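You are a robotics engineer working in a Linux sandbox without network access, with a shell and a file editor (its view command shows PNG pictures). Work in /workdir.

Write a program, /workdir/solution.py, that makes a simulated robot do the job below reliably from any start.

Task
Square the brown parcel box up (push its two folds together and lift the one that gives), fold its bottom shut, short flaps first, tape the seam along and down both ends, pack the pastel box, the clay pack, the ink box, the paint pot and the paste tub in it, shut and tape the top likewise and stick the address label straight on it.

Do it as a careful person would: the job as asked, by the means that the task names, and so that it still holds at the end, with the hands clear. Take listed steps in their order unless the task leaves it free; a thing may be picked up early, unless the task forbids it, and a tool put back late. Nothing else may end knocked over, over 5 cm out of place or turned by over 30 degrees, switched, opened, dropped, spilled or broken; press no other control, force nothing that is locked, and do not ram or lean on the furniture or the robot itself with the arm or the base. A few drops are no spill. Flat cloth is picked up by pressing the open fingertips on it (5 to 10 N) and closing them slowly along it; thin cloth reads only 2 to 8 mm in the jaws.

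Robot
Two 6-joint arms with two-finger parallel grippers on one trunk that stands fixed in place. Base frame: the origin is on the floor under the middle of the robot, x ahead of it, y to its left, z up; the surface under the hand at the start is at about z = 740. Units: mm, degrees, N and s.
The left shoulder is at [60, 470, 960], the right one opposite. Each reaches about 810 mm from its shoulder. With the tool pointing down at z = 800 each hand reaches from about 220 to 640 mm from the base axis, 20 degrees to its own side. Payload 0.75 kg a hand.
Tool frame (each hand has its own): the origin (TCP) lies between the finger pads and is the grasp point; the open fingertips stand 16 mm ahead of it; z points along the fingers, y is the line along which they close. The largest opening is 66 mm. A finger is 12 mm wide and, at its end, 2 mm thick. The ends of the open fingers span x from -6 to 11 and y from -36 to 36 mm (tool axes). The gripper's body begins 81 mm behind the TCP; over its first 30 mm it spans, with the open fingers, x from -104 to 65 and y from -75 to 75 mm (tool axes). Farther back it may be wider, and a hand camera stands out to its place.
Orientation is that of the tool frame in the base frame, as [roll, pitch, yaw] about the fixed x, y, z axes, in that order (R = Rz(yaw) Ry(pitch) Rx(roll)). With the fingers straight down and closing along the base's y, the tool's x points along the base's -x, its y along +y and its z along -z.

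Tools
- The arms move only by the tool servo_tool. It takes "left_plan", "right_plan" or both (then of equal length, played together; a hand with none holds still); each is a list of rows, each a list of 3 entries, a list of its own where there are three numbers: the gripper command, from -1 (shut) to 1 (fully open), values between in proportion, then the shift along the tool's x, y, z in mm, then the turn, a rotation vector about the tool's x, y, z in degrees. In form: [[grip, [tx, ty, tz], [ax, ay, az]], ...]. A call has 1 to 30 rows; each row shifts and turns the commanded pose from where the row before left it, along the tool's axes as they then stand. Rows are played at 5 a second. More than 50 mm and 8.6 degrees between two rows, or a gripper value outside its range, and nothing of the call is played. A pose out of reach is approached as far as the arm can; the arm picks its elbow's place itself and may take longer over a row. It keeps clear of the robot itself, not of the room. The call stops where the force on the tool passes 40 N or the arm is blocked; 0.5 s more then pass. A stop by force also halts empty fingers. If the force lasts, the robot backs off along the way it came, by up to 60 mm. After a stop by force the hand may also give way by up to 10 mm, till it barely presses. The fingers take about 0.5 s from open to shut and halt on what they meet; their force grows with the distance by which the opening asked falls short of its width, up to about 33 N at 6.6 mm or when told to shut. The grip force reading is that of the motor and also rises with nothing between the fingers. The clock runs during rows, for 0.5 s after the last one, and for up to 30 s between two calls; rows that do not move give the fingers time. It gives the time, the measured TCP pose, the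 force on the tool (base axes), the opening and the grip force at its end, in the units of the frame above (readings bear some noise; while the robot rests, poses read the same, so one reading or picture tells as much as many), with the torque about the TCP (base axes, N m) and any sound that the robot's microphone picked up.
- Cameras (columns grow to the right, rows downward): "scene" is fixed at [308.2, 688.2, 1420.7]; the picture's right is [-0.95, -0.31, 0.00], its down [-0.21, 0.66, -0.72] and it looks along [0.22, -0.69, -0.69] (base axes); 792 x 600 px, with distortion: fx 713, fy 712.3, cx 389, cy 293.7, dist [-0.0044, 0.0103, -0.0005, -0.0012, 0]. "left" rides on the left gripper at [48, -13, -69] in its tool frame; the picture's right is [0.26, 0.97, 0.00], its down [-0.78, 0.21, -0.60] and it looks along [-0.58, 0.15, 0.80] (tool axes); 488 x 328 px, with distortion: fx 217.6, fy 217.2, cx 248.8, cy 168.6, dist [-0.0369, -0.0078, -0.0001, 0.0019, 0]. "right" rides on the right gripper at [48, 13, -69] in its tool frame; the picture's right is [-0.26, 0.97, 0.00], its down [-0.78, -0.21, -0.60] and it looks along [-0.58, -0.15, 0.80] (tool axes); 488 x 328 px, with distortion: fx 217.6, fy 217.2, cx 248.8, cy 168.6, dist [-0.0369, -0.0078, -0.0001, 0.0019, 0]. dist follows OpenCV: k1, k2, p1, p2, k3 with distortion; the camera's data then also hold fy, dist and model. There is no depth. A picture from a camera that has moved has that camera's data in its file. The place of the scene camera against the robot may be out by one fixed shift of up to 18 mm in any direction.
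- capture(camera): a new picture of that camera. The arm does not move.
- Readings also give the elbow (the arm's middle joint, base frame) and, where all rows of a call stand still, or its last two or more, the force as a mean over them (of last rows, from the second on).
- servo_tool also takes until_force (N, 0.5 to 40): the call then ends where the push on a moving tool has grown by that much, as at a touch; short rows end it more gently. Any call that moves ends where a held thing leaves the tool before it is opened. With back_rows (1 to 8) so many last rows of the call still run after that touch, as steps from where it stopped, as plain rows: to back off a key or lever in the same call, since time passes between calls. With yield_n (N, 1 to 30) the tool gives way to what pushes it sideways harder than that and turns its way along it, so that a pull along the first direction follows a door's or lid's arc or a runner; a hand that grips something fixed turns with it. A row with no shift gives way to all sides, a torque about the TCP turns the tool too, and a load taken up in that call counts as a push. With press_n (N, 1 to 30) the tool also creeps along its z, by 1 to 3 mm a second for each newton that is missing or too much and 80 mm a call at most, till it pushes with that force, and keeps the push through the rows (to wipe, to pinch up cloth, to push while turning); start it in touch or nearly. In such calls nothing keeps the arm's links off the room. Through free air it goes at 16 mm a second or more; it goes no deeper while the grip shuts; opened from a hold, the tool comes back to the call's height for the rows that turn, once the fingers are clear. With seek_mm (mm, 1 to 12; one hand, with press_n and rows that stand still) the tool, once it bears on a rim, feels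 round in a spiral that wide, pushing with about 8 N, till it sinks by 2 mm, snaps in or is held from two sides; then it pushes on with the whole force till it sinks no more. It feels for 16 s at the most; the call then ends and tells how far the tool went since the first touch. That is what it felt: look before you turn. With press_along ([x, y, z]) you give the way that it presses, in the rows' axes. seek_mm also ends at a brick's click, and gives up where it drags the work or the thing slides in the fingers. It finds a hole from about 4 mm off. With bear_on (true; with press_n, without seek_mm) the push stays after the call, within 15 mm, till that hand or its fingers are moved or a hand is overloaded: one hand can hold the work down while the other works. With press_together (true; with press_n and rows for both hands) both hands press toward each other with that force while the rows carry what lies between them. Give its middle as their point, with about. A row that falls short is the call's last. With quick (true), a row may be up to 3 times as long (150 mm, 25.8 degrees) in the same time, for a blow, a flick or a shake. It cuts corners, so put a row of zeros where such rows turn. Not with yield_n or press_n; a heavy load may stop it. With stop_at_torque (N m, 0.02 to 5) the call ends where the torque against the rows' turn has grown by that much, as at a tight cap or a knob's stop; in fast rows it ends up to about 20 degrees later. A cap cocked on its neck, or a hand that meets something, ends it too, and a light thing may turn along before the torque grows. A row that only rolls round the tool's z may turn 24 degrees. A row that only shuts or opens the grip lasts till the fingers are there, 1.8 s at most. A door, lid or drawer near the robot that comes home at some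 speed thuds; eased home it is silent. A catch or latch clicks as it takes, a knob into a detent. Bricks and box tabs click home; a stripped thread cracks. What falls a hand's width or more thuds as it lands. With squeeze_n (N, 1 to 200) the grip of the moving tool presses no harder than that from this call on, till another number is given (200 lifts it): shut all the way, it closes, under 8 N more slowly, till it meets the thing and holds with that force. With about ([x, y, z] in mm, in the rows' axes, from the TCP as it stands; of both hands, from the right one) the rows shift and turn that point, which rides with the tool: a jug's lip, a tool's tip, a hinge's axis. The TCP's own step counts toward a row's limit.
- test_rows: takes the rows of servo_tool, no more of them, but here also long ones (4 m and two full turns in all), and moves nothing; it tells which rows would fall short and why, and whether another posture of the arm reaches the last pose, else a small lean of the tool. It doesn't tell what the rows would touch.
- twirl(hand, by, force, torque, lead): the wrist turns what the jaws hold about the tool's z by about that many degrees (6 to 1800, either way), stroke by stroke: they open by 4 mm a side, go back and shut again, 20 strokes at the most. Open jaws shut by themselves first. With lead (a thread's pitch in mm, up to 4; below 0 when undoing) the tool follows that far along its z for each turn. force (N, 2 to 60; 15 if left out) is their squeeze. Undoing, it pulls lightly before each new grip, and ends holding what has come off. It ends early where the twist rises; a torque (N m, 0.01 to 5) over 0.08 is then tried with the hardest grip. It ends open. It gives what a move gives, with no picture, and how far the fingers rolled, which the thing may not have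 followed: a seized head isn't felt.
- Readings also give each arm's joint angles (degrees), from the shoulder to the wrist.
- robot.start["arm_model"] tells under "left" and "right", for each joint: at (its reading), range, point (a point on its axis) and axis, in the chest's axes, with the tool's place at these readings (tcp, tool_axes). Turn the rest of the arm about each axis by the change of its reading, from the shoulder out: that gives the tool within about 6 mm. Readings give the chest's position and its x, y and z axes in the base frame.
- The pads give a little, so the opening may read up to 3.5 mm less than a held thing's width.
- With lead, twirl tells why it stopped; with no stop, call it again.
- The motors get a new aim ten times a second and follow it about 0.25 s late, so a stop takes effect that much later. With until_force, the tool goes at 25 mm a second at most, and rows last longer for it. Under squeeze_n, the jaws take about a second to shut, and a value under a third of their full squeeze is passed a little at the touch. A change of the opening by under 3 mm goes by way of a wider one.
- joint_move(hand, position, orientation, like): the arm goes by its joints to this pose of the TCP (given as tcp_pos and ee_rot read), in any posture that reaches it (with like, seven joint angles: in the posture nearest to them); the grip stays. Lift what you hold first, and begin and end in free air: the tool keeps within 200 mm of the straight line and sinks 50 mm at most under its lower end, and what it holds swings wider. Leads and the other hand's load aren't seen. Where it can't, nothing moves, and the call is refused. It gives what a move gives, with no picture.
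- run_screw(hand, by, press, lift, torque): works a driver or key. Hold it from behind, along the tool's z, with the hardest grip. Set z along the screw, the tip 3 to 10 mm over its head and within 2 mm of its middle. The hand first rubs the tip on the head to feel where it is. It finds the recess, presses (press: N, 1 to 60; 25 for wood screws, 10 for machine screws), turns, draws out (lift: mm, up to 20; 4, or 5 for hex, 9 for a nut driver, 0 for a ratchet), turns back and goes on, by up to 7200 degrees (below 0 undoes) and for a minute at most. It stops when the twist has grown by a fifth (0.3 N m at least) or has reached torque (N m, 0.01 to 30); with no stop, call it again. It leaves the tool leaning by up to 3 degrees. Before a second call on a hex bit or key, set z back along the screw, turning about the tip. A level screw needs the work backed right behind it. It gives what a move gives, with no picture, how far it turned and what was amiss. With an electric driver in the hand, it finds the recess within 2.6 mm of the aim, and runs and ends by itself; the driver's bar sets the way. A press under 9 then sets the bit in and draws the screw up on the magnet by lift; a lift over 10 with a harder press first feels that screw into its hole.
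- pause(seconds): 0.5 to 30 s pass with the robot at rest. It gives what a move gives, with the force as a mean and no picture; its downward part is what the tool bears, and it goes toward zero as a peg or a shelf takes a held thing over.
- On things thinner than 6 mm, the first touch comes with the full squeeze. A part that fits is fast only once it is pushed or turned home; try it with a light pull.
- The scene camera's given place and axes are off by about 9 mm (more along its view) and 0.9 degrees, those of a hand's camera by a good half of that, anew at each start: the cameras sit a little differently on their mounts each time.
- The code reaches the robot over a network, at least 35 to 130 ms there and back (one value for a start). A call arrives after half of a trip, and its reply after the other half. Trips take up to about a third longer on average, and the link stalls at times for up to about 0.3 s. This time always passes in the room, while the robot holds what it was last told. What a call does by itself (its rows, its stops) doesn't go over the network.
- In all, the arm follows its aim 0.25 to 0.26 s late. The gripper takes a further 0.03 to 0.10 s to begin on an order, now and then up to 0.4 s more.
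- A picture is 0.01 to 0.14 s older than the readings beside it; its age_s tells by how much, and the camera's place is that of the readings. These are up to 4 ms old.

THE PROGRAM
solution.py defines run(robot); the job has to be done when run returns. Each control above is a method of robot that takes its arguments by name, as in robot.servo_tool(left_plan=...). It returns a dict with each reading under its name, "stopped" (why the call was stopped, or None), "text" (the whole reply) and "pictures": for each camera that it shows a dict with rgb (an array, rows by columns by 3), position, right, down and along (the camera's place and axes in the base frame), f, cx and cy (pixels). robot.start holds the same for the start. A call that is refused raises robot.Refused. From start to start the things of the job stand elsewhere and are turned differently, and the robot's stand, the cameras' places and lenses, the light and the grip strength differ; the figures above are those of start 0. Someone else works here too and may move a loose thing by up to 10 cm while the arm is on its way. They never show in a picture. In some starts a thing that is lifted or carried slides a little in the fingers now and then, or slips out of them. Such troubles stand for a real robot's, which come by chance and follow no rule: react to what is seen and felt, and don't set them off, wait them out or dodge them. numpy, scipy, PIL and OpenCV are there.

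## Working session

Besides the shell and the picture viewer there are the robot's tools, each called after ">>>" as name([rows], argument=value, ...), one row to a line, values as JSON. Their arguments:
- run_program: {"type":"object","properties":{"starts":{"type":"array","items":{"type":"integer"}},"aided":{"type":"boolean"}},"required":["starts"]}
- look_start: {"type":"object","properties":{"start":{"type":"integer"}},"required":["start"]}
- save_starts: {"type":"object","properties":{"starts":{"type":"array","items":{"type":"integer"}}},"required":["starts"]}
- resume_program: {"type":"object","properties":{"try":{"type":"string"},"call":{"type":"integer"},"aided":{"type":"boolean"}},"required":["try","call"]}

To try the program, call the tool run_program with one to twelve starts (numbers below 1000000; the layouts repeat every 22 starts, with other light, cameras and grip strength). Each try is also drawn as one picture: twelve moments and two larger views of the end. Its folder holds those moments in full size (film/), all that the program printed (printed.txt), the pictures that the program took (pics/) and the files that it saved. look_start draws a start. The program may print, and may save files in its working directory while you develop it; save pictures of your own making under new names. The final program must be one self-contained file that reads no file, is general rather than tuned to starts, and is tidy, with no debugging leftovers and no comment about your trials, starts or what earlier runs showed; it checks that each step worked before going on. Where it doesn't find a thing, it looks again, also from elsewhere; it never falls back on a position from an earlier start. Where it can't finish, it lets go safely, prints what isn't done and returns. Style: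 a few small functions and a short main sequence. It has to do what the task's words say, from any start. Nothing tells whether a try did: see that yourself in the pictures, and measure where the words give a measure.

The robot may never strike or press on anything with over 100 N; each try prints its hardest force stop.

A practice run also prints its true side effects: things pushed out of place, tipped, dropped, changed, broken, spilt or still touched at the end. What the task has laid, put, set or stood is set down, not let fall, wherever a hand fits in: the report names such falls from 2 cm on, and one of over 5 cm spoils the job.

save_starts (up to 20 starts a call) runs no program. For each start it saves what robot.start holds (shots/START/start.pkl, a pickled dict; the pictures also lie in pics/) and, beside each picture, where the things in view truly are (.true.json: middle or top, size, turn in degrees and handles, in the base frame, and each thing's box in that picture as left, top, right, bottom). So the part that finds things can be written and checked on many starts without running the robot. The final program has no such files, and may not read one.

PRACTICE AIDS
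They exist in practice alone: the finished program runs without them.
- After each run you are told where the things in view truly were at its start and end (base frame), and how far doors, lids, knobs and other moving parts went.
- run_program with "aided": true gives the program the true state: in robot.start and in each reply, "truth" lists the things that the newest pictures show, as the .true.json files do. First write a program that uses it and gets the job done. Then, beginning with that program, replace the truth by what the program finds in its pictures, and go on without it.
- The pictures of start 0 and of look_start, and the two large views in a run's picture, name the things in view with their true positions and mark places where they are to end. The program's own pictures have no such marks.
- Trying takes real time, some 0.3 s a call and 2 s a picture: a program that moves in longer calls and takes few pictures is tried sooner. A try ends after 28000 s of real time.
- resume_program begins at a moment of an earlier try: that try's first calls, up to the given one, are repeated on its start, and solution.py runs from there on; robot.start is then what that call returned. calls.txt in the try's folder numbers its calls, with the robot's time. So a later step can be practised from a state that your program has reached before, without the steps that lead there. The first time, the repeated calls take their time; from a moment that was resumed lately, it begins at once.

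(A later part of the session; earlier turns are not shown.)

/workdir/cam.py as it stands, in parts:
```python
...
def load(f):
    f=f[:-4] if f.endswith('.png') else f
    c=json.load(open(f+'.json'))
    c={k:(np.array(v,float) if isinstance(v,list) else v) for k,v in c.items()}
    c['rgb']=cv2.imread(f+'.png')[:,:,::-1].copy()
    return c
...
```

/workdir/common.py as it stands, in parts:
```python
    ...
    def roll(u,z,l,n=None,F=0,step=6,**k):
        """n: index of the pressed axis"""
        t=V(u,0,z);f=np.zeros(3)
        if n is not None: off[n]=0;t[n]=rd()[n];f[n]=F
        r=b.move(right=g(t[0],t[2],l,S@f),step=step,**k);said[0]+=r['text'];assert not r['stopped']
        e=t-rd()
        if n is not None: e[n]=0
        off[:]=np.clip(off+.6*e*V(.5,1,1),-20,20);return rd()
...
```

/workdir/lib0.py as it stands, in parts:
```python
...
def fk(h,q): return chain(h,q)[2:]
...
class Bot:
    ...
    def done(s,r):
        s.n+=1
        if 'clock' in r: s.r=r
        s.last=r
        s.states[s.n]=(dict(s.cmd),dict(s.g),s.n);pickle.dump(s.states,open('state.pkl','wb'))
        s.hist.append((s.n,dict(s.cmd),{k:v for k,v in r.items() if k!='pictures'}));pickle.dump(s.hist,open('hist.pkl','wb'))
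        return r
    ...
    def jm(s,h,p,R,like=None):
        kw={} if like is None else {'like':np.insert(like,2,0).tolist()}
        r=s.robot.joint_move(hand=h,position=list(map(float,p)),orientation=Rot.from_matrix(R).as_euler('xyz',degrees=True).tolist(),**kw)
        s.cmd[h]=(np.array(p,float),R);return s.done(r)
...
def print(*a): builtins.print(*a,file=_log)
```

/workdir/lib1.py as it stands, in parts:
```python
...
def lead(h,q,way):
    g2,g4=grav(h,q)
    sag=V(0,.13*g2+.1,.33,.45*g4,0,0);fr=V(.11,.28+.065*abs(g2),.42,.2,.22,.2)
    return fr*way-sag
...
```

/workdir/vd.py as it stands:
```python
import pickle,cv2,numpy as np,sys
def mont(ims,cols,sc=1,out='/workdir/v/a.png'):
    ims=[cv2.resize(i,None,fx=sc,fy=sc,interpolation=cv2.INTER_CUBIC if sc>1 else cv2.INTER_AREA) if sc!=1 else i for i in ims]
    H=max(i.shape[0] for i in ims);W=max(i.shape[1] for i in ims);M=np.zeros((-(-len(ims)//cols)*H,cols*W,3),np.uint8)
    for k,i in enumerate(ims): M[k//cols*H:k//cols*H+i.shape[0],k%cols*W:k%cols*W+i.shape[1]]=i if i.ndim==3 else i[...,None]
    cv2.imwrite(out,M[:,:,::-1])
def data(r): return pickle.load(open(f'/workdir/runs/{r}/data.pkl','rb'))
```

View /workdir/v/a.png

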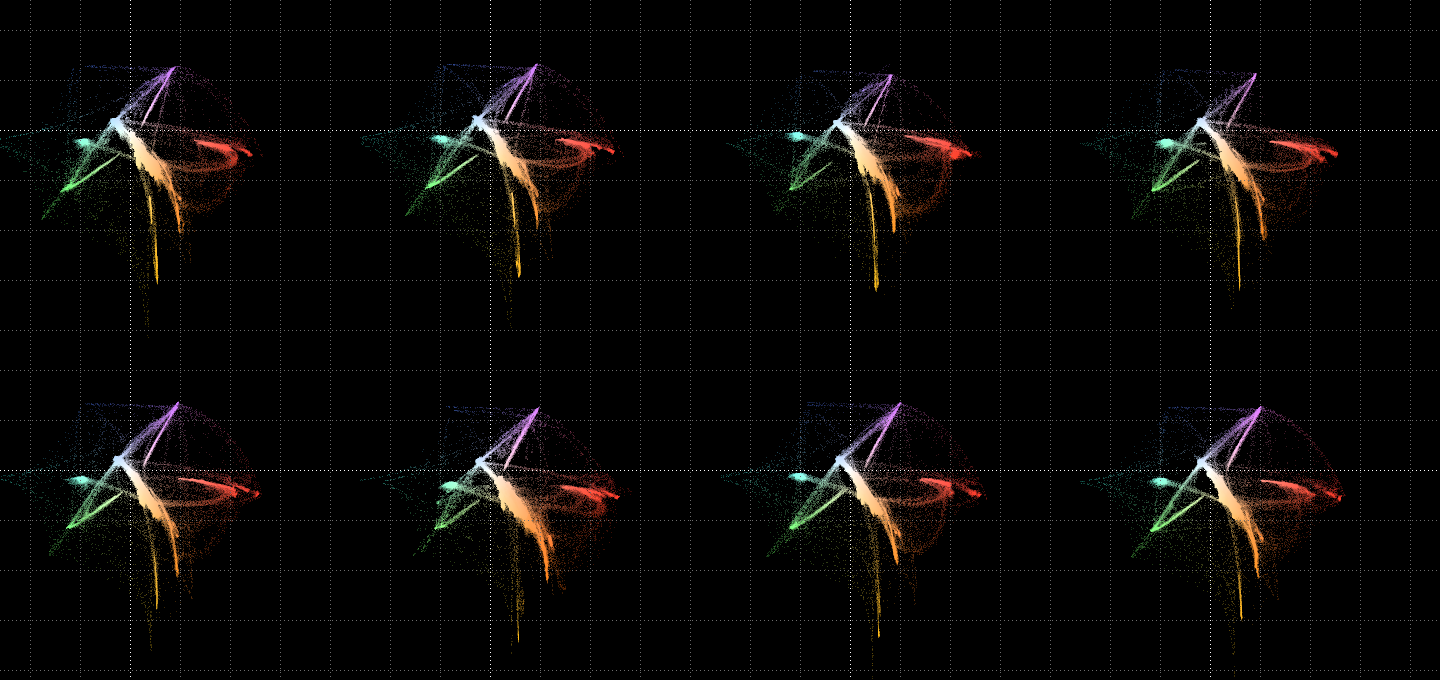

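```bash
mkdir -p /workdir/src; cd /workdir/src; cat > a_base.py <<'E'
"""Square up a parcel box, tape its bottom, pack it, tape its top and label it."""
import math
from collections import namedtuple

import cv2
import numpy as np
from scipy.linalg import block_diag
from scipy.ndimage import map_coordinates
from scipy.spatial.transform import Rotation

TABLE = 740
X, Y, Z = np.eye(3)
NONE = np.zeros(3)
OPEN, SHUT = 1, -1
HANDS = ("left", "right")


class Trouble(Exception):
    """A step did not go as it should."""


# ---------------------------------------------------------------- geometry

def vec(*values):
    return np.array(values, float)


def unit(v):
    return np.asarray(v, float) / np.linalg.norm(v)


def cos(degrees):
    return math.cos(math.radians(degrees))


def sin(degrees):
    return math.sin(math.radians(degrees))


def heading(v):
    return math.degrees(math.atan2(v[1], v[0]))


def wrap(degrees):
    return (np.asarray(degrees) + 180) % 360 - 180


def turn(rotvec):
    return cv2.Rodrigues(np.radians(np.asarray(rotvec, float)))[0]


def rotvec(R):
    return Rotation.from_matrix(R).as_rotvec(degrees=True)


def Rx(degrees):
    return turn(degrees * X)


def Ry(degrees):
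    return turn(degrees * Y)


def Rz(degrees):
    return turn(degrees * Z)


def frame(z, x=None, y=None):
    """Axes with z as given and x or y as near as possible to the direction given."""
    z = unit(z)
    x = unit(np.cross(y, z) if x is None else x - z * np.dot(x, z))
    return np.array([x, np.cross(z, x), z]).T


DOWN = frame(-Z, y=Y)


class Place:
    """A spot and heading on the table; calling it turns local coordinates into base coordinates."""

    def __init__(self, x, y, yaw):
        self.pose, self.yaw = vec(x, y, yaw), yaw
        self.origin, self.R = vec(x, y, TABLE), Rz(yaw)
        self.u, self.v = self.R[:, 0], self.R[:, 1]

    def __call__(self, u, v, z):
        return self.origin + self.R @ vec(u, v, z)

    def local(self, point):
        return (point - self.origin) @ self.R

    def carry(self, points):
        return self.origin + np.asarray(points, float) @ self.R.T

    def near(self, pose, mm, degrees):
        return np.hypot(*(self.pose - pose)[:2]) < mm and abs(wrap(self.yaw - pose[2])) < degrees

    def lean(self, along, across, bracket):
        """Fingers down, the hand leaning toward +u and +v, its bracket at a heading from u."""
        z = vec(-sin(along) / cos(along), -sin(across) / cos(across), -1)
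        return self.R @ frame(z, x=-vec(cos(bracket), sin(bracket), 0))


# ---------------------------------------------------------------- arm model

SHOULDER = {"left": vec(60, 470, 960), "right": vec(60, -470, 960)}
SIDE = {"left": -1, "right": 1}
ELBOW, FOREARM, HAND, FINGERTIP, REACH = vec(59.55, 0, 300), 300, 199.8, 16, 602
LOWEST, HIGHEST = vec(-175, -104, 2, -175, 8, -175), vec(175, 70, 178, 175, 126, 175)
STIFFNESS = vec(60, 265, 227, 14, 37, 10)       # N m per radian
FRICTION = vec(.11, .28, .42, .2, .22, .2)      # degrees by which a joint trails its command


def links(hand, q):
    """Elbow, wrist, TCP, tool axes and the six joint axes at these joint angles."""
    side = SIDE[hand]
    R1 = Rz(side * q[0])
    R3 = R1 @ Ry(q[1] + q[2])
    R4 = R3 @ Rz(side * q[3])
    R6 = R4 @ Ry(q[4]) @ Rz(side * q[5])
    elbow = SHOULDER[hand] + R1 @ Ry(q[1]) @ ELBOW
    wrist = elbow + FOREARM * R3[:, 2]
    axes = np.array([side * Z, R1[:, 1], R1[:, 1], side * R3[:, 2], R4[:, 1], side * R6[:, 2]])
    return elbow, wrist, wrist + HAND * R6[:, 2], R6, axes


def forward(hand, q):
    return links(hand, q)[2:4]


def stretch(hand, p, R):
    return np.linalg.norm(p - HAND * R[:, 2] - SHOULDER[hand])


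def inverse(hand, p, R):
    wrist = p - HAND * R[:, 2] - SHOULDER[hand]
    upper, kink = np.linalg.norm(ELBOW), heading(ELBOW[::-2])
    bend = math.degrees(math.acos(np.clip((wrist @ wrist - upper ** 2 - FOREARM ** 2) / (2 * upper * FOREARM), -1, 1)))
    lift = heading((wrist[2], np.hypot(*wrist[:2]))) - heading((upper + FOREARM * cos(bend), FOREARM * sin(bend)))
    M = (Rz(heading(wrist)) @ Ry(lift + bend)).T @ R
    side = SIDE[hand]
    return vec(side * heading(wrist), lift - kink, bend + kink, side * heading(M[:, 2]),
               heading((M[2, 2], np.hypot(*M[:2, 2]))), side * heading((-M[2, 0], M[2, 1])))


def margin(hand, p, R):
    """Millimetres of reach or degrees of a joint's range that are left, whichever is less."""
    q = inverse(hand, p, R)
    return min(REACH - stretch(hand, p, R), (q - LOWEST).min(), (HIGHEST - q).min())


def within_reach(hand, p, R, spare=0):
    """The tool axes, leant toward the shoulder as far as it takes to reach p."""
    axis = np.cross(R[:, 2], p - SHOULDER[hand])
    for degrees in np.arange(0, 45, .5):
        leant = turn(degrees * unit(axis)) @ R
        if stretch(hand, p, leant) <= REACH - spare:
            return leant
    raise Trouble(f"the {hand} hand cannot reach {np.round(p)}")


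def jacobian(hand, q, point):
    """Shift of a point on the tool (mm) and turn of the tool (degrees) per degree of each joint."""
    elbow, wrist, _, _, axes = links(hand, q)
    pivots = np.array([SHOULDER[hand], SHOULDER[hand], elbow, wrist, wrist, wrist])
    return np.hstack([np.radians(np.cross(axes, point - pivots)), axes]).T


def joint_lead(hand, q, way):
    """Degrees by which the command must lead each joint to make up for friction and sag."""
    elbow, wrist, _, R, axes = links(hand, q)
    masses = ((wrist + 100 * R[:, 2], .9), ((elbow + wrist) / 2, .9), ((SHOULDER[hand] + elbow) / 2, .8))
    shoulder = sum(np.cross(at - SHOULDER[hand], -.00981 * kg * Z) for at, kg in masses) @ axes[1]
    forearm = np.cross(100 * R[:, 2], -.00883 * Z) @ axes[3]
    return (FRICTION + vec(0, .065 * abs(shoulder), 0, 0, 0, 0)) * way - vec(0, .13 * shoulder + .1, .33, .45 * forearm, 0, 0)


# ---------------------------------------------------------------- motion

# A way point: TCP, tool axes, gripper command and the force to push with. None keeps what was.
To = namedtuple("To", "p R grip push", defaults=(None,) * 4)


def tip(p, R, grip=None, push=None):
    """The way point that puts the fingertips at p."""
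    return To(p - FINGERTIP * R[:, 2], R, grip, push)


class Arm:
    """Turns true way points into the rows that bring a soft, miscalibrated arm there."""

    def __init__(self, hand, read):
        self.hand, self.sent = hand, read
        self.aim = To(*read, OPEN, NONE)
        self.offsets, self.shift = np.zeros(6), NONE
        self.way, self.trim = np.zeros(6), np.zeros(6)
        self.q = inverse(hand, *read)
        self.hold()

    def hold(self, contact=NONE, weight=0, centre=NONE):
        """Say where the held tool touches the work and where its weight hangs (tool axes)."""
        self.contact, self.weight, self.centre = contact, weight, centre

    def true(self, p, R):
        p, R = forward(self.hand, inverse(self.hand, p, R) + self.offsets)
        return p + self.shift, R

    def joints(self, p, R):
        return inverse(self.hand, p - self.shift, within_reach(self.hand, p - self.shift, R))

    def row(self, to):
        q = self.joints(to.p, to.R)
        change = wrap(q - self.q)
        self.way = np.clip(self.way + change / .15, -1, 1)
        self.trim = self.trim * np.exp(-np.abs(change).max() / 25)
        torque = sum(jacobian(self.hand, q, to.p + to.R @ at)[:3].T @ force
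                     for at, force in ((self.contact, to.push), (self.centre, self.weight * Z)))
        give = np.degrees(np.degrees(torque) / 1000 / STIFFNESS)
        p, R = forward(self.hand, q - self.offsets + joint_lead(self.hand, q, self.way) + self.trim + give)
        p0, R0 = self.sent
        shift, spin = R0.T @ (p - p0), rotvec(R0.T @ R)
        share = 1 / max(1, np.linalg.norm(shift) / 49.5, np.linalg.norm(spin) / 8.5)
        self.sent, self.aim, self.q = (p0 + R0 @ shift * share, R0 @ turn(spin * share)), to, q
        return [float(to.grip), (shift * share).tolist(), (spin * share).tolist()]


def between(a, b, t):
    return To(a.p + (b.p - a.p) * t, a.R @ turn(rotvec(a.R.T @ b.R) * t), b.grip, a.push + (b.push - a.push) * t)


class Arms:
    """Both arms, moved in true coordinates."""

    def __init__(self, robot):
        self.robot, self.reply, self.heard = robot, robot.start, ""
        self.arm = {hand: Arm(hand, self.read(hand)) for hand in HANDS}

    def read(self, hand):
        R = Rotation.from_euler("xyz", self.reply[hand + "_ee_rot"], degrees=True).as_matrix()
        return vec(*self.reply[hand + "_tcp_pos"]), R

    def pose(self, hand):
        return self.arm[hand].true(*self.read(hand))

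    def fingertip(self, hand):
        p, R = self.pose(hand)
        return p + FINGERTIP * R[:, 2]

    def aim(self, hand):
        return self.arm[hand].aim

    def width(self, hand):
        return self.reply[hand + "_width"]

    def move(self, step=36, swing=6.5, **ways):
        """Straight lines through each hand's way points, at most step mm and swing degrees a row."""
        ways = {hand: way if isinstance(way, list) else [way] for hand, way in ways.items()}
        now, points = {hand: self.aim(hand) for hand in ways}, {hand: [] for hand in ways}
        for leg in range(max(map(len, ways.values()))):
            goal = {hand: To(*(old if new is None else new for old, new in zip(now[hand], way[min(leg, len(way) - 1)])))
                    for hand, way in ways.items()}
            rows = max(max(np.linalg.norm(b.p - a.p) / step, np.linalg.norm(rotvec(a.R.T @ b.R)) / swing,
                           np.linalg.norm(b.push - a.push) / 3, 1) for a, b in zip(now.values(), goal.values()))
            rows = math.ceil(rows - 1e-6)
            for hand in ways:
                points[hand] += [between(now[hand], goal[hand], (k + 1) / rows) for k in range(rows)]
            now = goal
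        for first in range(0, max(map(len, points.values())), 30):
            self.play({hand: way[first:first + 30] for hand, way in points.items()})

    def play(self, points):
        for hand, way in points.items():
            for to in way:
                self.arm[hand].joints(to.p, to.R)
        plans = {hand + "_plan": [self.arm[hand].row(to) for to in way] for hand, way in points.items()}
        self.reply = self.robot.servo_tool(**plans)
        self.heard += "".join(line for line in self.reply["text"].splitlines() if "heard" in line)
        if self.reply["stopped"] or "out of reach" in self.reply["text"]:
            for hand, arm in self.arm.items():
                arm.sent, arm.aim = self.read(hand), To(*self.pose(hand), arm.aim.grip, NONE)
            raise Trouble(self.reply["stopped"] or "a hand fell short")

    def go(self, **goals):
        """Through free air, each joint turning evenly."""
        ends = {hand: (self.arm[hand].q, self.arm[hand].joints(to.p, to.R)) for hand, to in goals.items()}
        for rows in range(2, 120):
            paths = {hand: [forward(hand, q) for q in np.linspace(*qs, rows + 1)] for hand, qs in ends.items()}
            if all(np.abs(b - a).max() <= 12 * rows for a, b in ends.values()) and all(
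                    np.linalg.norm(b[0] - a[0]) <= 42 and np.trace(a[1].T @ b[1]) >= 1 + 2 * cos(7.6)
                    for path in paths.values() for a, b in zip(path, path[1:])):
                break
        self.move(60, 9, **{hand: [To(p + self.arm[hand].shift, R, goals[hand].grip, NONE) for p, R in path[1:]]
                            for hand, path in paths.items()})

    def settle(self, *hands):
        """Trim away what is left between the aim and the reading."""
        for _ in range(2):
            off = [hand for hand in hands if np.linalg.norm(self.pose(hand)[0] - self.aim(hand).p) > 1.5]
            if not off:
                return
            for hand in off:
                arm = self.arm[hand]
                error = wrap(arm.q - arm.joints(*self.pose(hand)))
                error[np.abs(error) < .07] = 0
                arm.trim = arm.trim + np.clip(np.where(error * arm.way < np.abs(error) / 2, .6, 1) * error, -1.5, 1.5)
                arm.way = np.where(error != 0, np.sign(error), arm.way)
            self.move(**{hand: [To(), To()] for hand in off})

    def grip(self, hand, grip):
        self.move(**{hand: To(grip=grip)})

    def shove(self, hand, shift, **how):
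        self.move(**{hand: To(self.aim(hand).p + shift, push=NONE)}, **how)
E
cat > b_vision.py <<'E'


# ---------------------------------------------------------------- seeing

def ramp(value, low, high):
    return np.clip((value - low) / (high - low), 0, 1)


# How much a pixel is of a colour, from log(red / green), log(green / blue) and its relative brightness.
COLOURS = {
    "purple": lambda a, b, light: ramp(b, -.1, -.35) * ramp(a, 0, .15),
    "green": lambda a, b, light: ramp(a, -.15, -.45) * ramp(b, .12, .3),
    "red": lambda a, b, light: ramp(a - b, .1, .5) * ramp(a, .35, .6) * ramp(b, -.3, -.1),
    "yellow": lambda a, b, light: ramp(b - a, .3, .6) * ramp(a, -.05, .1),
    "orange": lambda a, b, light: ramp(b, .5, .8) * ramp(a, .25, .4),
    "white": lambda a, b, light: ramp(a + b, .65, .4) * ramp(light, .5, .9),
    "black": lambda a, b, light: ramp(light, .42, .2),
}


def finger_points(side, half_gap):
    return np.array([(x, side * (half_gap + out), z) for x, z, thick in FINGER_OUTLINE for out in (0, thick)])


FINGER_OUTLINE = ((6, 16, 2), (-6, 16, 2), (30, -42, 24), (-22, -42, 24))


class View:
    """One undistorted picture, with the camera's place and maps of its edges."""

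    def __init__(self, picture, camera):
        self.camera = camera
        self.f, self.c = vec(picture["f"], picture["fy"]), vec(picture["cx"], picture["cy"])
        K = np.array([[self.f[0], 0, self.c[0]], [0, self.f[1], self.c[1]], [0, 0, 1]])
        self.rgb = cv2.undistort(np.asarray(picture["rgb"]), K, vec(*picture["dist"]))
        self.eye = vec(*picture["position"])
        self.R = np.array([picture["right"], picture["down"], picture["along"]], float).T
        self.fix = np.zeros(6)      # shift and turn from the camera's given place to its true one
        self.log = np.log(self.rgb.astype(np.float32) + 8)
        self.covered = np.ones(self.rgb.shape[:2], np.uint8)
        self.covered[4:-4, 4:-4] = 0
        self.maps = {}

    def local(self, points, fix=None):
        fix = self.fix if fix is None else fix
        return (points - self.eye - fix[:3]) @ turn(fix[3:]) @ self.R

    def pixels(self, local):
        return local[..., :2] / np.maximum(local[..., 2:], 5) * self.f + self.c

    def ground(self, pixel, z):
        ray = turn(self.fix[3:]) @ self.R @ np.append((pixel - self.c) / self.f, 1)
        eye = self.eye + self.fix[:3]
        return eye + ray * (z - eye[2]) / min(ray[2], -.05)

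    def cover(self, pixels):
        hull = cv2.convexHull(np.clip(pixels, -3000, 3000).astype(np.int32))
        cv2.fillConvexPoly(self.covered, hull, 1)
        cv2.polylines(self.covered, [hull], True, 1, 10)

    def mask(self, colour):
        red, green, blue = cv2.split(cv2.GaussianBlur(self.log, (0, 0), .8))
        light = np.exp(np.maximum(red, np.maximum(green, blue)))
        return COLOURS[colour](red - green, green - blue, light / np.percentile(light, 85)).astype(np.float32)

    def edges(self, colour):
        """Edge strength in 24 directions: of a colour's border, or with no colour of any step or dark line."""
        if colour not in self.maps:
            y, x = np.mgrid[-9:10, -9:10].astype(np.float32)
            grey = self.log.mean(2)
            image = self.mask(colour) if colour else np.dstack(
                [grey, 2 * (self.log[..., 0] - self.log[..., 2]), 3 * (self.log[..., 0] - self.log[..., 1])])
            maps, blind = [], self.covered > 0
            for angle in range(0, 180, 15):
                along, across = x * cos(angle) + y * sin(angle), y * cos(angle) - x * sin(angle)
                blur = np.exp(-along ** 2 / (16 if colour else 40) - across ** 2 / 2.4)
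                blur /= blur.sum()
                edge = cv2.filter2D(image, -1, 2.2 * blur * across)
                if not colour:
                    valley = 2.4 * blur * (across ** 2 - (blur * across ** 2).sum())
                    edge = np.maximum(np.linalg.norm(edge, axis=2), cv2.filter2D(grey, -1, valley))
                maps.append(edge)
            maps = np.array(maps)
            if colour:
                maps = np.maximum(np.concatenate([maps, -maps]), 0)
                maps = maps / (maps + .35)
            else:
                maps = np.maximum(maps - .6 * np.roll(maps, 6, 0), 0)
                maps = np.tile(maps / (maps + .09), (2, 1, 1))
                robot = (self.mask("black") > .1) & (self.log[..., 0] - self.log[..., 2] < .35)
                robot = cv2.morphologyEx(robot.astype(np.uint8), cv2.MORPH_OPEN, np.ones((9, 9)))
                blind |= cv2.dilate(robot, np.ones((9, 9))) > 0
            maps[:, blind] = 0
            self.maps[colour] = maps, blind
        return self.maps[colour]


# A model gives convex groups of points for some numbers; their outlines are what is matched.
Model = namedtuple("Model", "groups colour chance good")
Match = namedtuple("Match", "x cov score quality seen")


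def outline(view, groups, fix):
    """Weights that cut the visible outlines into short pieces: pieces = weights @ all points."""
    points, rows, first = view.local(np.vstack(groups), fix), [], 0
    pick = np.eye(len(points))
    for group in groups:
        own = np.arange(first, first + len(group))
        first += len(group)
        ring = own if len(own) <= 4 else own[cv2.convexHull(view.pixels(points[own]).astype(np.float32),
                                                            returnPoints=False).ravel()]
        for i, j in zip(ring, np.roll(ring, -1)[:len(ring) - (len(ring) == 2)]):
            size = .06 * np.linalg.norm(points[i] + points[j]) / 2
            cuts = np.linspace(0, 1, 1 + max(1, round(np.linalg.norm(points[i] - points[j]) / size)))[:, None]
            cuts = pick[i] * (1 - cuts) + pick[j] * cuts
            rows += zip(cuts, cuts[1:])
    weights = np.array(rows)
    middles = weights.mean(1) @ points
    keep = middles[:, 2] > 25
    for quad in (view.local(group, fix) for group in groups if len(group) == 4):
        a, b = quad[1] - quad[0], quad[3] - quad[0]
        axes = np.linalg.inv([a, b, unit(np.cross(a, b))])
        eye, ends = -quad[0] @ axes, (middles - quad[0]) @ axes
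        behind = ends[:, 2] * np.sign(eye[2]) < -2.5
        through = eye + (ends - eye) * (abs(eye[2]) / (abs(eye[2]) + np.abs(ends[:, 2:])))
        keep &= ~(behind & (np.abs(through[:, :2] - .5) < .505).all(1))
    return weights[keep]


def linearise(view, model, x, weights):
    """The pieces in the camera's axes, and how they move with the model's and the camera's numbers."""
    def pieces(x):
        return weights @ view.local(np.vstack(model.groups(*x[:-6])), x[-6:])
    base = pieces(x)
    return base, np.array([pieces(x + .05 * e) - base for e in np.eye(len(x))]) / .05


def directions(view, pieces):
    along = np.diff(view.pixels(pieces), axis=1)[:, 0] + 1e-9
    bins = np.rint(np.degrees(np.arctan2(along[:, 1], along[:, 0])) / 15).astype(int) % 24
    return bins, along[:, ::-1] * (-1, 1) / np.linalg.norm(along, axis=1)[:, None]


def cell(image, pixels):
    rows, columns = image.shape[-2:]
    pixels = np.rint(pixels).astype(int)
    return np.clip(pixels[..., 1], 0, rows - 1), np.clip(pixels[..., 0], 0, columns - 1)


def polish(view, model, x, mean, cov):
    """Draw the outline onto the nearest edges, weighed against what was known before."""
    maps, blind = view.edges(model.colour)
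    known = np.linalg.inv(cov)
    for round_, radius in enumerate((8, 6, 4, 3, 2, 2)):
        if round_ % 3 == 0:
            weights = outline(view, model.groups(*x[:-6]), x[-6:])
            if len(weights) < 4:
                return Match(x, cov, -1, 0, 0)
        pieces, slopes = linearise(view, model, x, weights)
        bins, normals = directions(view, pieces)
        middles, steps = view.pixels(pieces.mean(1)), np.arange(-radius, radius + .1, .5)
        J = ((view.pixels(pieces.mean(1) + .05 * slopes.mean(2)) - middles) * normals).sum(2).T / .05
        probe = middles[:, None] + steps[:, None] * normals[:, None]
        strength = map_coordinates(maps, [bins[:, None] + 0 * steps, probe[..., 1], probe[..., 0]], order=1)
        pull = strength ** 4 * np.exp(-1.5 * (steps / radius) ** 2) + 1e-9
        pull *= np.abs(steps - steps[pull.argmax(1), None]) <= 1.5
        offset, seen = pull @ steps / pull.sum(1), ~blind[cell(blind, middles)]
        trust = seen * ramp(strength.max(1), .15, .55) ** 2 / (1 + (2.5 * offset / radius) ** 2) / max(1.5, radius / 2) ** 2
        information = known + J.T * trust @ J
        x = x + np.linalg.solve(information, J.T @ (trust * offset) + known @ (mean - x))
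    on_edge = strength[seen][:, np.abs(steps) <= 1].max(1)
    score = (on_edge - model.chance).sum() - .1 * (x - mean) @ known @ (x - mean)
    return Match(x, np.linalg.inv(information), score, on_edge.sum() / max(seen.sum(), 1), seen.sum())


def match(view, model, means, cov):
    """The best fit of a model near any of the means (its own numbers, then the camera's six)."""
    maps, blind = view.edges(model.colour)
    wide = np.array([cv2.blur(cv2.dilate(edge, np.ones((5, 5))), (5, 5)) for edge in maps]) - model.chance
    wide[:, blind] = 0
    draws = np.random.default_rng(0).normal(size=(2500, len(cov))) * np.linspace(0, 1, 2500)[:, None] ** .2
    steps, starts = draws @ np.linalg.cholesky(cov).T, []
    for mean in means:
        pieces, slopes = linearise(view, model, mean, outline(view, model.groups(*mean[:-6]), mean[-6:]))
        middles = view.pixels(pieces.mean(1) + np.tensordot(steps, slopes.mean(2), 1))
        scores = wide[(directions(view, pieces)[0], *cell(wide, middles))].sum(1) - .1 * (draws ** 2).sum(1)
        for _ in range(4 if len(pieces) else 0):
            best = scores.argmax()
            starts.append((scores[best], mean + steps[best], mean))
            scores[np.abs(middles - middles[best]).mean((1, 2)) < 3] = -np.inf
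    starts = sorted(starts, key=lambda start: -start[0])[:6]
    fits = [(polish(view, model, x, mean, cov), mean) for _, x, mean in starts]
    return max(fits, key=lambda fit: fit[0].score, default=(Match(means[0], cov, -1, 0, 0), means[0]))


# What is learnt about each arm (joint offsets, shift of its foot, shift and turn of its camera) and the scene camera.
ARM_DOUBT = (.5, .7, .7, 2, 2, 2, 7, 7, 7, 3, 3, 3, .35, .35, .35)
SLOTS = {"left": slice(0, 15), "right": slice(15, 30), "scene": slice(30, 36)}
PLAY = np.diag(vec(1, 1, 1, .25, .25, .25) ** 2)


class Eyes:
    """Finds things in pictures, and learns from each find where the arms and cameras truly are."""

    def __init__(self, arms):
        self.arms = arms
        self.state, self.cov = np.zeros(36), np.diag(vec(*ARM_DOUBT, *ARM_DOUBT, 12, 12, 12, .6, .6, .6) ** 2)
        for hand in HANDS:
            p = vec(420, -SIDE[hand] * 120, 850)
            link = np.zeros((3, 36))
            link[:, SLOTS[hand]][:, :9] = np.hstack([jacobian(hand, inverse(hand, p, DOWN), p)[:3], np.eye(3)])
            self.cov = np.linalg.inv(np.linalg.inv(self.cov) + link.T @ link / 5 ** 2)

    def snap(self, camera):
        view = View(self.arms.robot.capture(camera=camera)["pictures"][camera], camera)
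        link = np.eye(6)
        if camera in HANDS:
            p, R = view.tool = self.arms.read(camera)
            link = np.hstack([jacobian(camera, inverse(camera, p, R), view.eye), np.eye(6, 3), block_diag(R, R)])
            mount = block_diag(R, R) @ self.state[SLOTS[camera]][9:]
            for side in (-1, 1):
                view.cover(view.pixels(view.local(p + finger_points(side, self.arms.width(camera) / 2) @ R.T, mount)))
        view.link = np.zeros((6, 36))
        view.link[:, SLOTS[camera]] = link
        view.fix = view.link @ self.state[:36]
        return view

    def forget(self, doubt=()):
        """Drop the thing last followed, and make room for another with this doubt."""
        self.state = np.append(self.state[:36], np.zeros(len(doubt)))
        self.cov = block_diag(self.cov[:36, :36], *np.square(doubt))

    def fit(self, view, model, guesses=None, doubt=None, least=12):
        """Find a model near one of the guesses, or with none the thing last found. Gives its numbers or None."""
        if guesses is not None:
            self.forget(doubt)
        count = len(self.state) - 36
        link = np.roll(block_diag(view.link, np.eye(count)), count, axis=0)
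        cov = link @ self.cov @ link.T + block_diag(np.zeros((count, count)), PLAY)
        means = [np.append(guess, view.link @ self.state[:36]) for guess in ([self.state[36:]] if guesses is None else guesses)]
        if not means:
            return None
        found, mean = match(view, model, means, cov)
        self.last = found
        if found.quality < model.good or found.seen < least:
            return None
        gain = self.cov @ link.T @ np.linalg.inv(cov)
        self.state[36:] = mean[:-6]
        self.state = self.state + gain @ (found.x - mean)
        self.cov = self.cov - gain @ (cov - found.cov) @ gain.T
        view.fix = found.x[-6:]
        for hand, arm in self.arms.arm.items():
            arm.offsets, arm.shift = np.split(self.state[SLOTS[hand]][:9].copy(), [6])
        return self.state[36:].copy()
E
cd ..; cat > t.py <<'E'
exec(open('src/a_base.py').read()+open('src/b_vision.py').read())
import lib0,lib1,pickle,time
from vd import *
q=vec(40,10,90,30,60,-50)
for h in HANDS:
    p,R=forward(h,q);print(p-lib0.fk(h,q)[0],inverse(h,p,R),np.abs(joint_lead(h,q,q*0+1)-lib1.lead(h,q,q*0+1)).max(),np.abs(jacobian(h,q,p)[:3]*57.3/1000-lib1.jac(h,q)[:3]).max())
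ims=[]
for h in HANDS:
    acc=[]
    for i in range(40):
        s=pickle.load(open(f'shots/{i}/start.pkl','rb'));v=View(s['pictures'][h],h);acc.append(v.mask('black'))
    im=(np.dstack([np.mean(acc,0)]*3)*255).astype(np.uint8);p,R=lib0.pose(s,h);im=cv2.resize(im,None,fx=1.5,fy=1.5)
    for side in(-1,1):
        uv=(v.pixels(v.local(p+finger_points(side,33)@R.T))+.5)*1.5-.5;cv2.polylines(im,[cv2.convexHull(uv.astype(np.int32))],True,(255,0,0))
    ims.append(im)
mont(ims,2)
E
timeout 300 python3 t.py
```

```text
[-0.  0.  0.] [ 40.  10.  90.  30.  60. -50.] 1.9189541968889223e-05 5.553525158147332e-05
[-0. -0.  0.] [ 40.  10.  90.  30.  60. -50.] 1.9189541968889223e-05 5.553525158147332e-05
```

View /workdir/v/a.png

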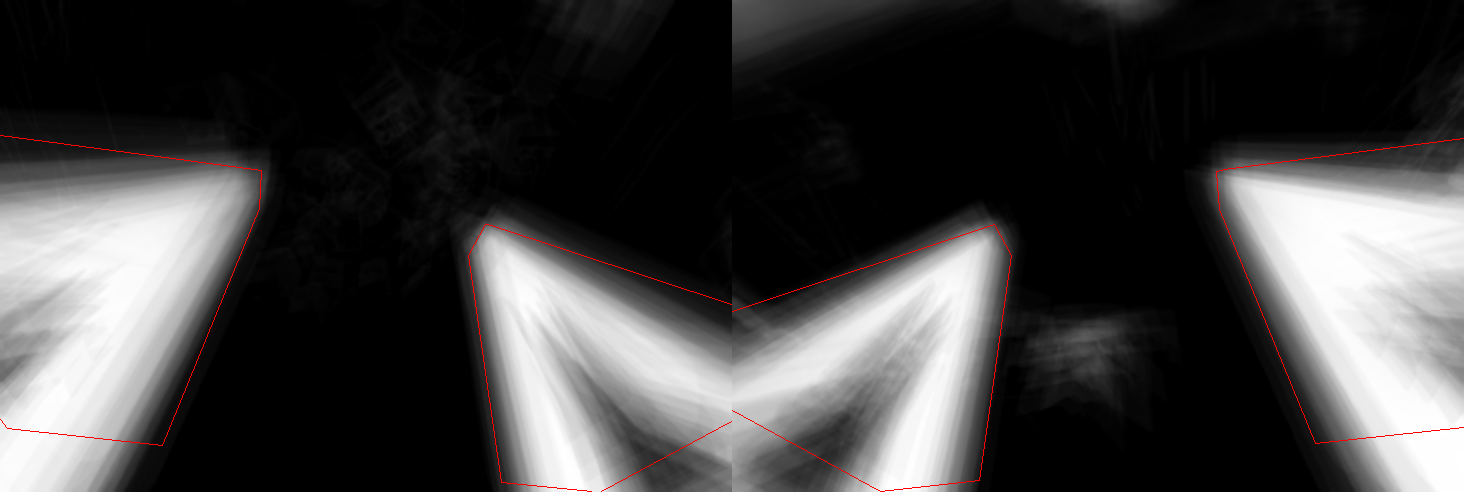

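```bash
cd /workdir; cat > t.py <<'E'
exec(open('src/a_base.py').read()+open('src/b_vision.py').read())
import lib0,pickle,time
from vd import *
np.set_printoptions(precision=2,suppress=True,linewidth=200)
m0=vec(6,6,2,33,25,24);res=[];ims=[]
for it in range(2):
  res=[]
  for h in HANDS:
    for i in range(0,40):
        s=pickle.load(open(f'shots/{i}/start.pkl','rb'));v=View(s['pictures'][h],h);p,R=lib0.pose(s,h)
        def G(a,b,t,xp,xm,th): return [p+np.array([(x,sd*(s[h+'_width']/2+o),z) for x,z,k in((a,16,t),(-b,16,t),(xp,-60,th),(-xm,-60,th)) for o in(0,k)])@R.T for sd in(-1,1)]
        f,_=match(v,Model(G,'black',.2,.4),[np.r_[m0,np.zeros(6)]],np.diag(vec(.3,.3,.3,*(np.ones(3)*(4,.3)[it]),3,3,3,.3,.3,.3)**2))
        res.append(np.r_[f.x[:6],R.T@f.x[6:9]*(1,SIDE[h],1),f.quality,f.seen,np.sqrt(np.diag(f.cov))[6:9]])
        if i<3 and it:
            im=v.rgb.copy();W=outline(v,G(*f.x[:6]),f.x[6:])
            for a,b in v.pixels(W@v.local(np.vstack(G(*f.x[:6])),f.x[6:])): cv2.line(im,tuple(a.astype(int)),tuple(((a+b)/2).astype(int)),(0,255,0))
            ims.append(im)
  res=np.array(res);print(np.median(res,0),res.std(0),res[:,9].min());m0=np.median(res,0)[:6]
mont(ims,3)
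E
time timeout 500 python3 t.py
```

```text
[ 5.96  5.94  1.96 26.07 17.13 22.44 -2.6  -1.23  2.28  0.58 58.    0.58  0.42  0.97] [0.06 0.05 0.03 1.43 2.32 1.35 3.1  2.85 2.27 0.1  1.4  0.16 0.24 0.51] 0.23848661325745663
[ 5.93  5.88  1.93 26.   17.07 22.42 -2.56 -1.43  3.22  0.59 58.    0.31  0.41  0.71] [0.09 0.05 0.03 0.06 0.04 0.02 3.39 2.82 3.25 0.09 1.51 0.14 0.16 0.47] 0.13705084616677804
real	1m51.866s
user	2m3.926s
sys	0m7.632s
```

View /workdir/v/a.png

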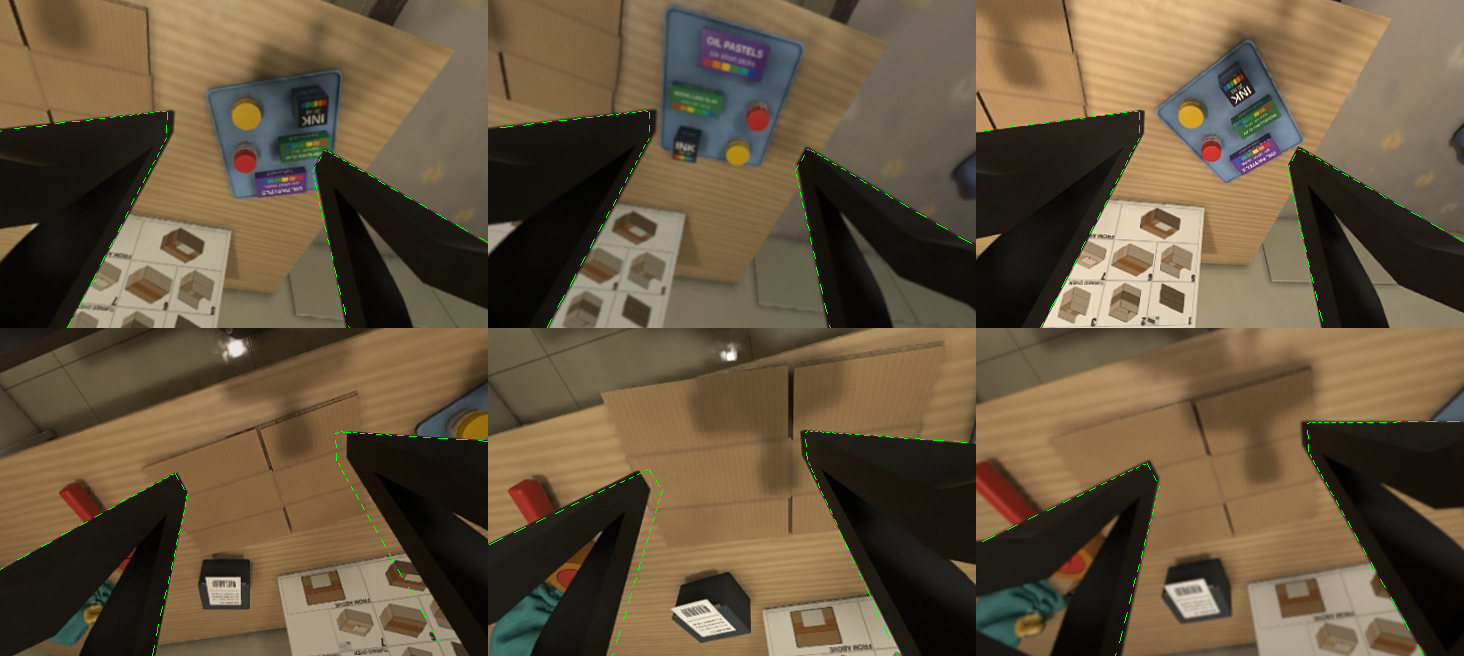

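```bash
cd /workdir; cat > t.py <<'E'
exec(open('src/a_base.py').read()+open('src/b_vision.py').read())
import lib0,pickle,time
from vd import *
np.set_printoptions(precision=2,suppress=True,linewidth=200)
m0=vec(6,6,2,15.5,11.5,11.7,.5,.5);ims=[];n=len(m0)
for it in range(2):
  res=[];L=np.diag(1/vec(1,1,.5,3,3,3,1,1)**2);eta=L@m0
  for h in HANDS:
    for i in range(0,40):
        s=pickle.load(open(f'shots/{i}/start.pkl','rb'));v=View(s['pictures'][h],h);p,R=lib0.pose(s,h)
        def G(a,b,t,xp,xm,th,g0,g1): return [p+np.array([(x,sd*(s[h+'_width']/2+o),z) for x,z,g,k in((a,16,g0,t),(-b,16,g0,t),(xp,-20,g1,th),(-xm,-20,g1,th)) for o in(g,k+g)])@R.T for sd in(-1,1)]
        C=np.diag(vec(*np.ones(n)*.6,3,3,3,.3,.3,.3)**2)
        f,_=match(v,Model(G,'black',.2,.4),[np.r_[m0,np.zeros(6)]],C)
        res.append(np.r_[R.T@f.x[n:n+3]*(1,SIDE[h],1),f.quality,f.seen,np.sqrt(np.diag(f.cov))[n:n+3]])
        if f.quality>.38: I=np.linalg.inv(f.cov[:n,:n]);I0=np.linalg.inv(C[:n,:n]);L=L+I-I0;eta=eta+I@f.x[:n]-I0@m0
        if i<3 and it:
            im=v.rgb.copy();W=outline(v,G(*f.x[:n]),f.x[n:])
            for a,b in v.pixels(W@v.local(np.vstack(G(*f.x[:n])),f.x[n:])): cv2.line(im,tuple(a.astype(int)),tuple(((a+b)/2).astype(int)),(0,255,0))
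            ims.append(im)
  res=np.array(res);m0=np.linalg.solve(L,eta);print(m0,np.median(res,0),res.std(0),np.sort(res[:,3])[:12])
mont(ims,3)
E
time timeout 500 python3 t.py
```

```text
[ 6.96  3.55  1.86 15.84 11.82 11.83  0.56  2.02] [-2.08 -0.51  0.84  0.43 49.    0.7   0.54  1.33] [3.49 3.05 2.75 0.06 1.34 0.14 0.16 0.24] [0.1  0.23 0.27 0.28 0.29 0.32 0.34 0.34 0.37 0.37 0.37 0.37]
[ 7.53  2.04  1.78 16.05 12.27 11.95  0.44  2.69] [-0.66 -0.15  0.21  0.45 49.    0.7   0.54  1.3 ] [3.85 3.21 3.44 0.05 1.96 0.14 0.14 0.2 ] [0.1  0.3  0.31 0.36 0.39 0.39 0.4  0.42 0.42 0.43 0.43 0.43]
real	1m44.254s
user	1m58.456s
sys	0m6.063s
```

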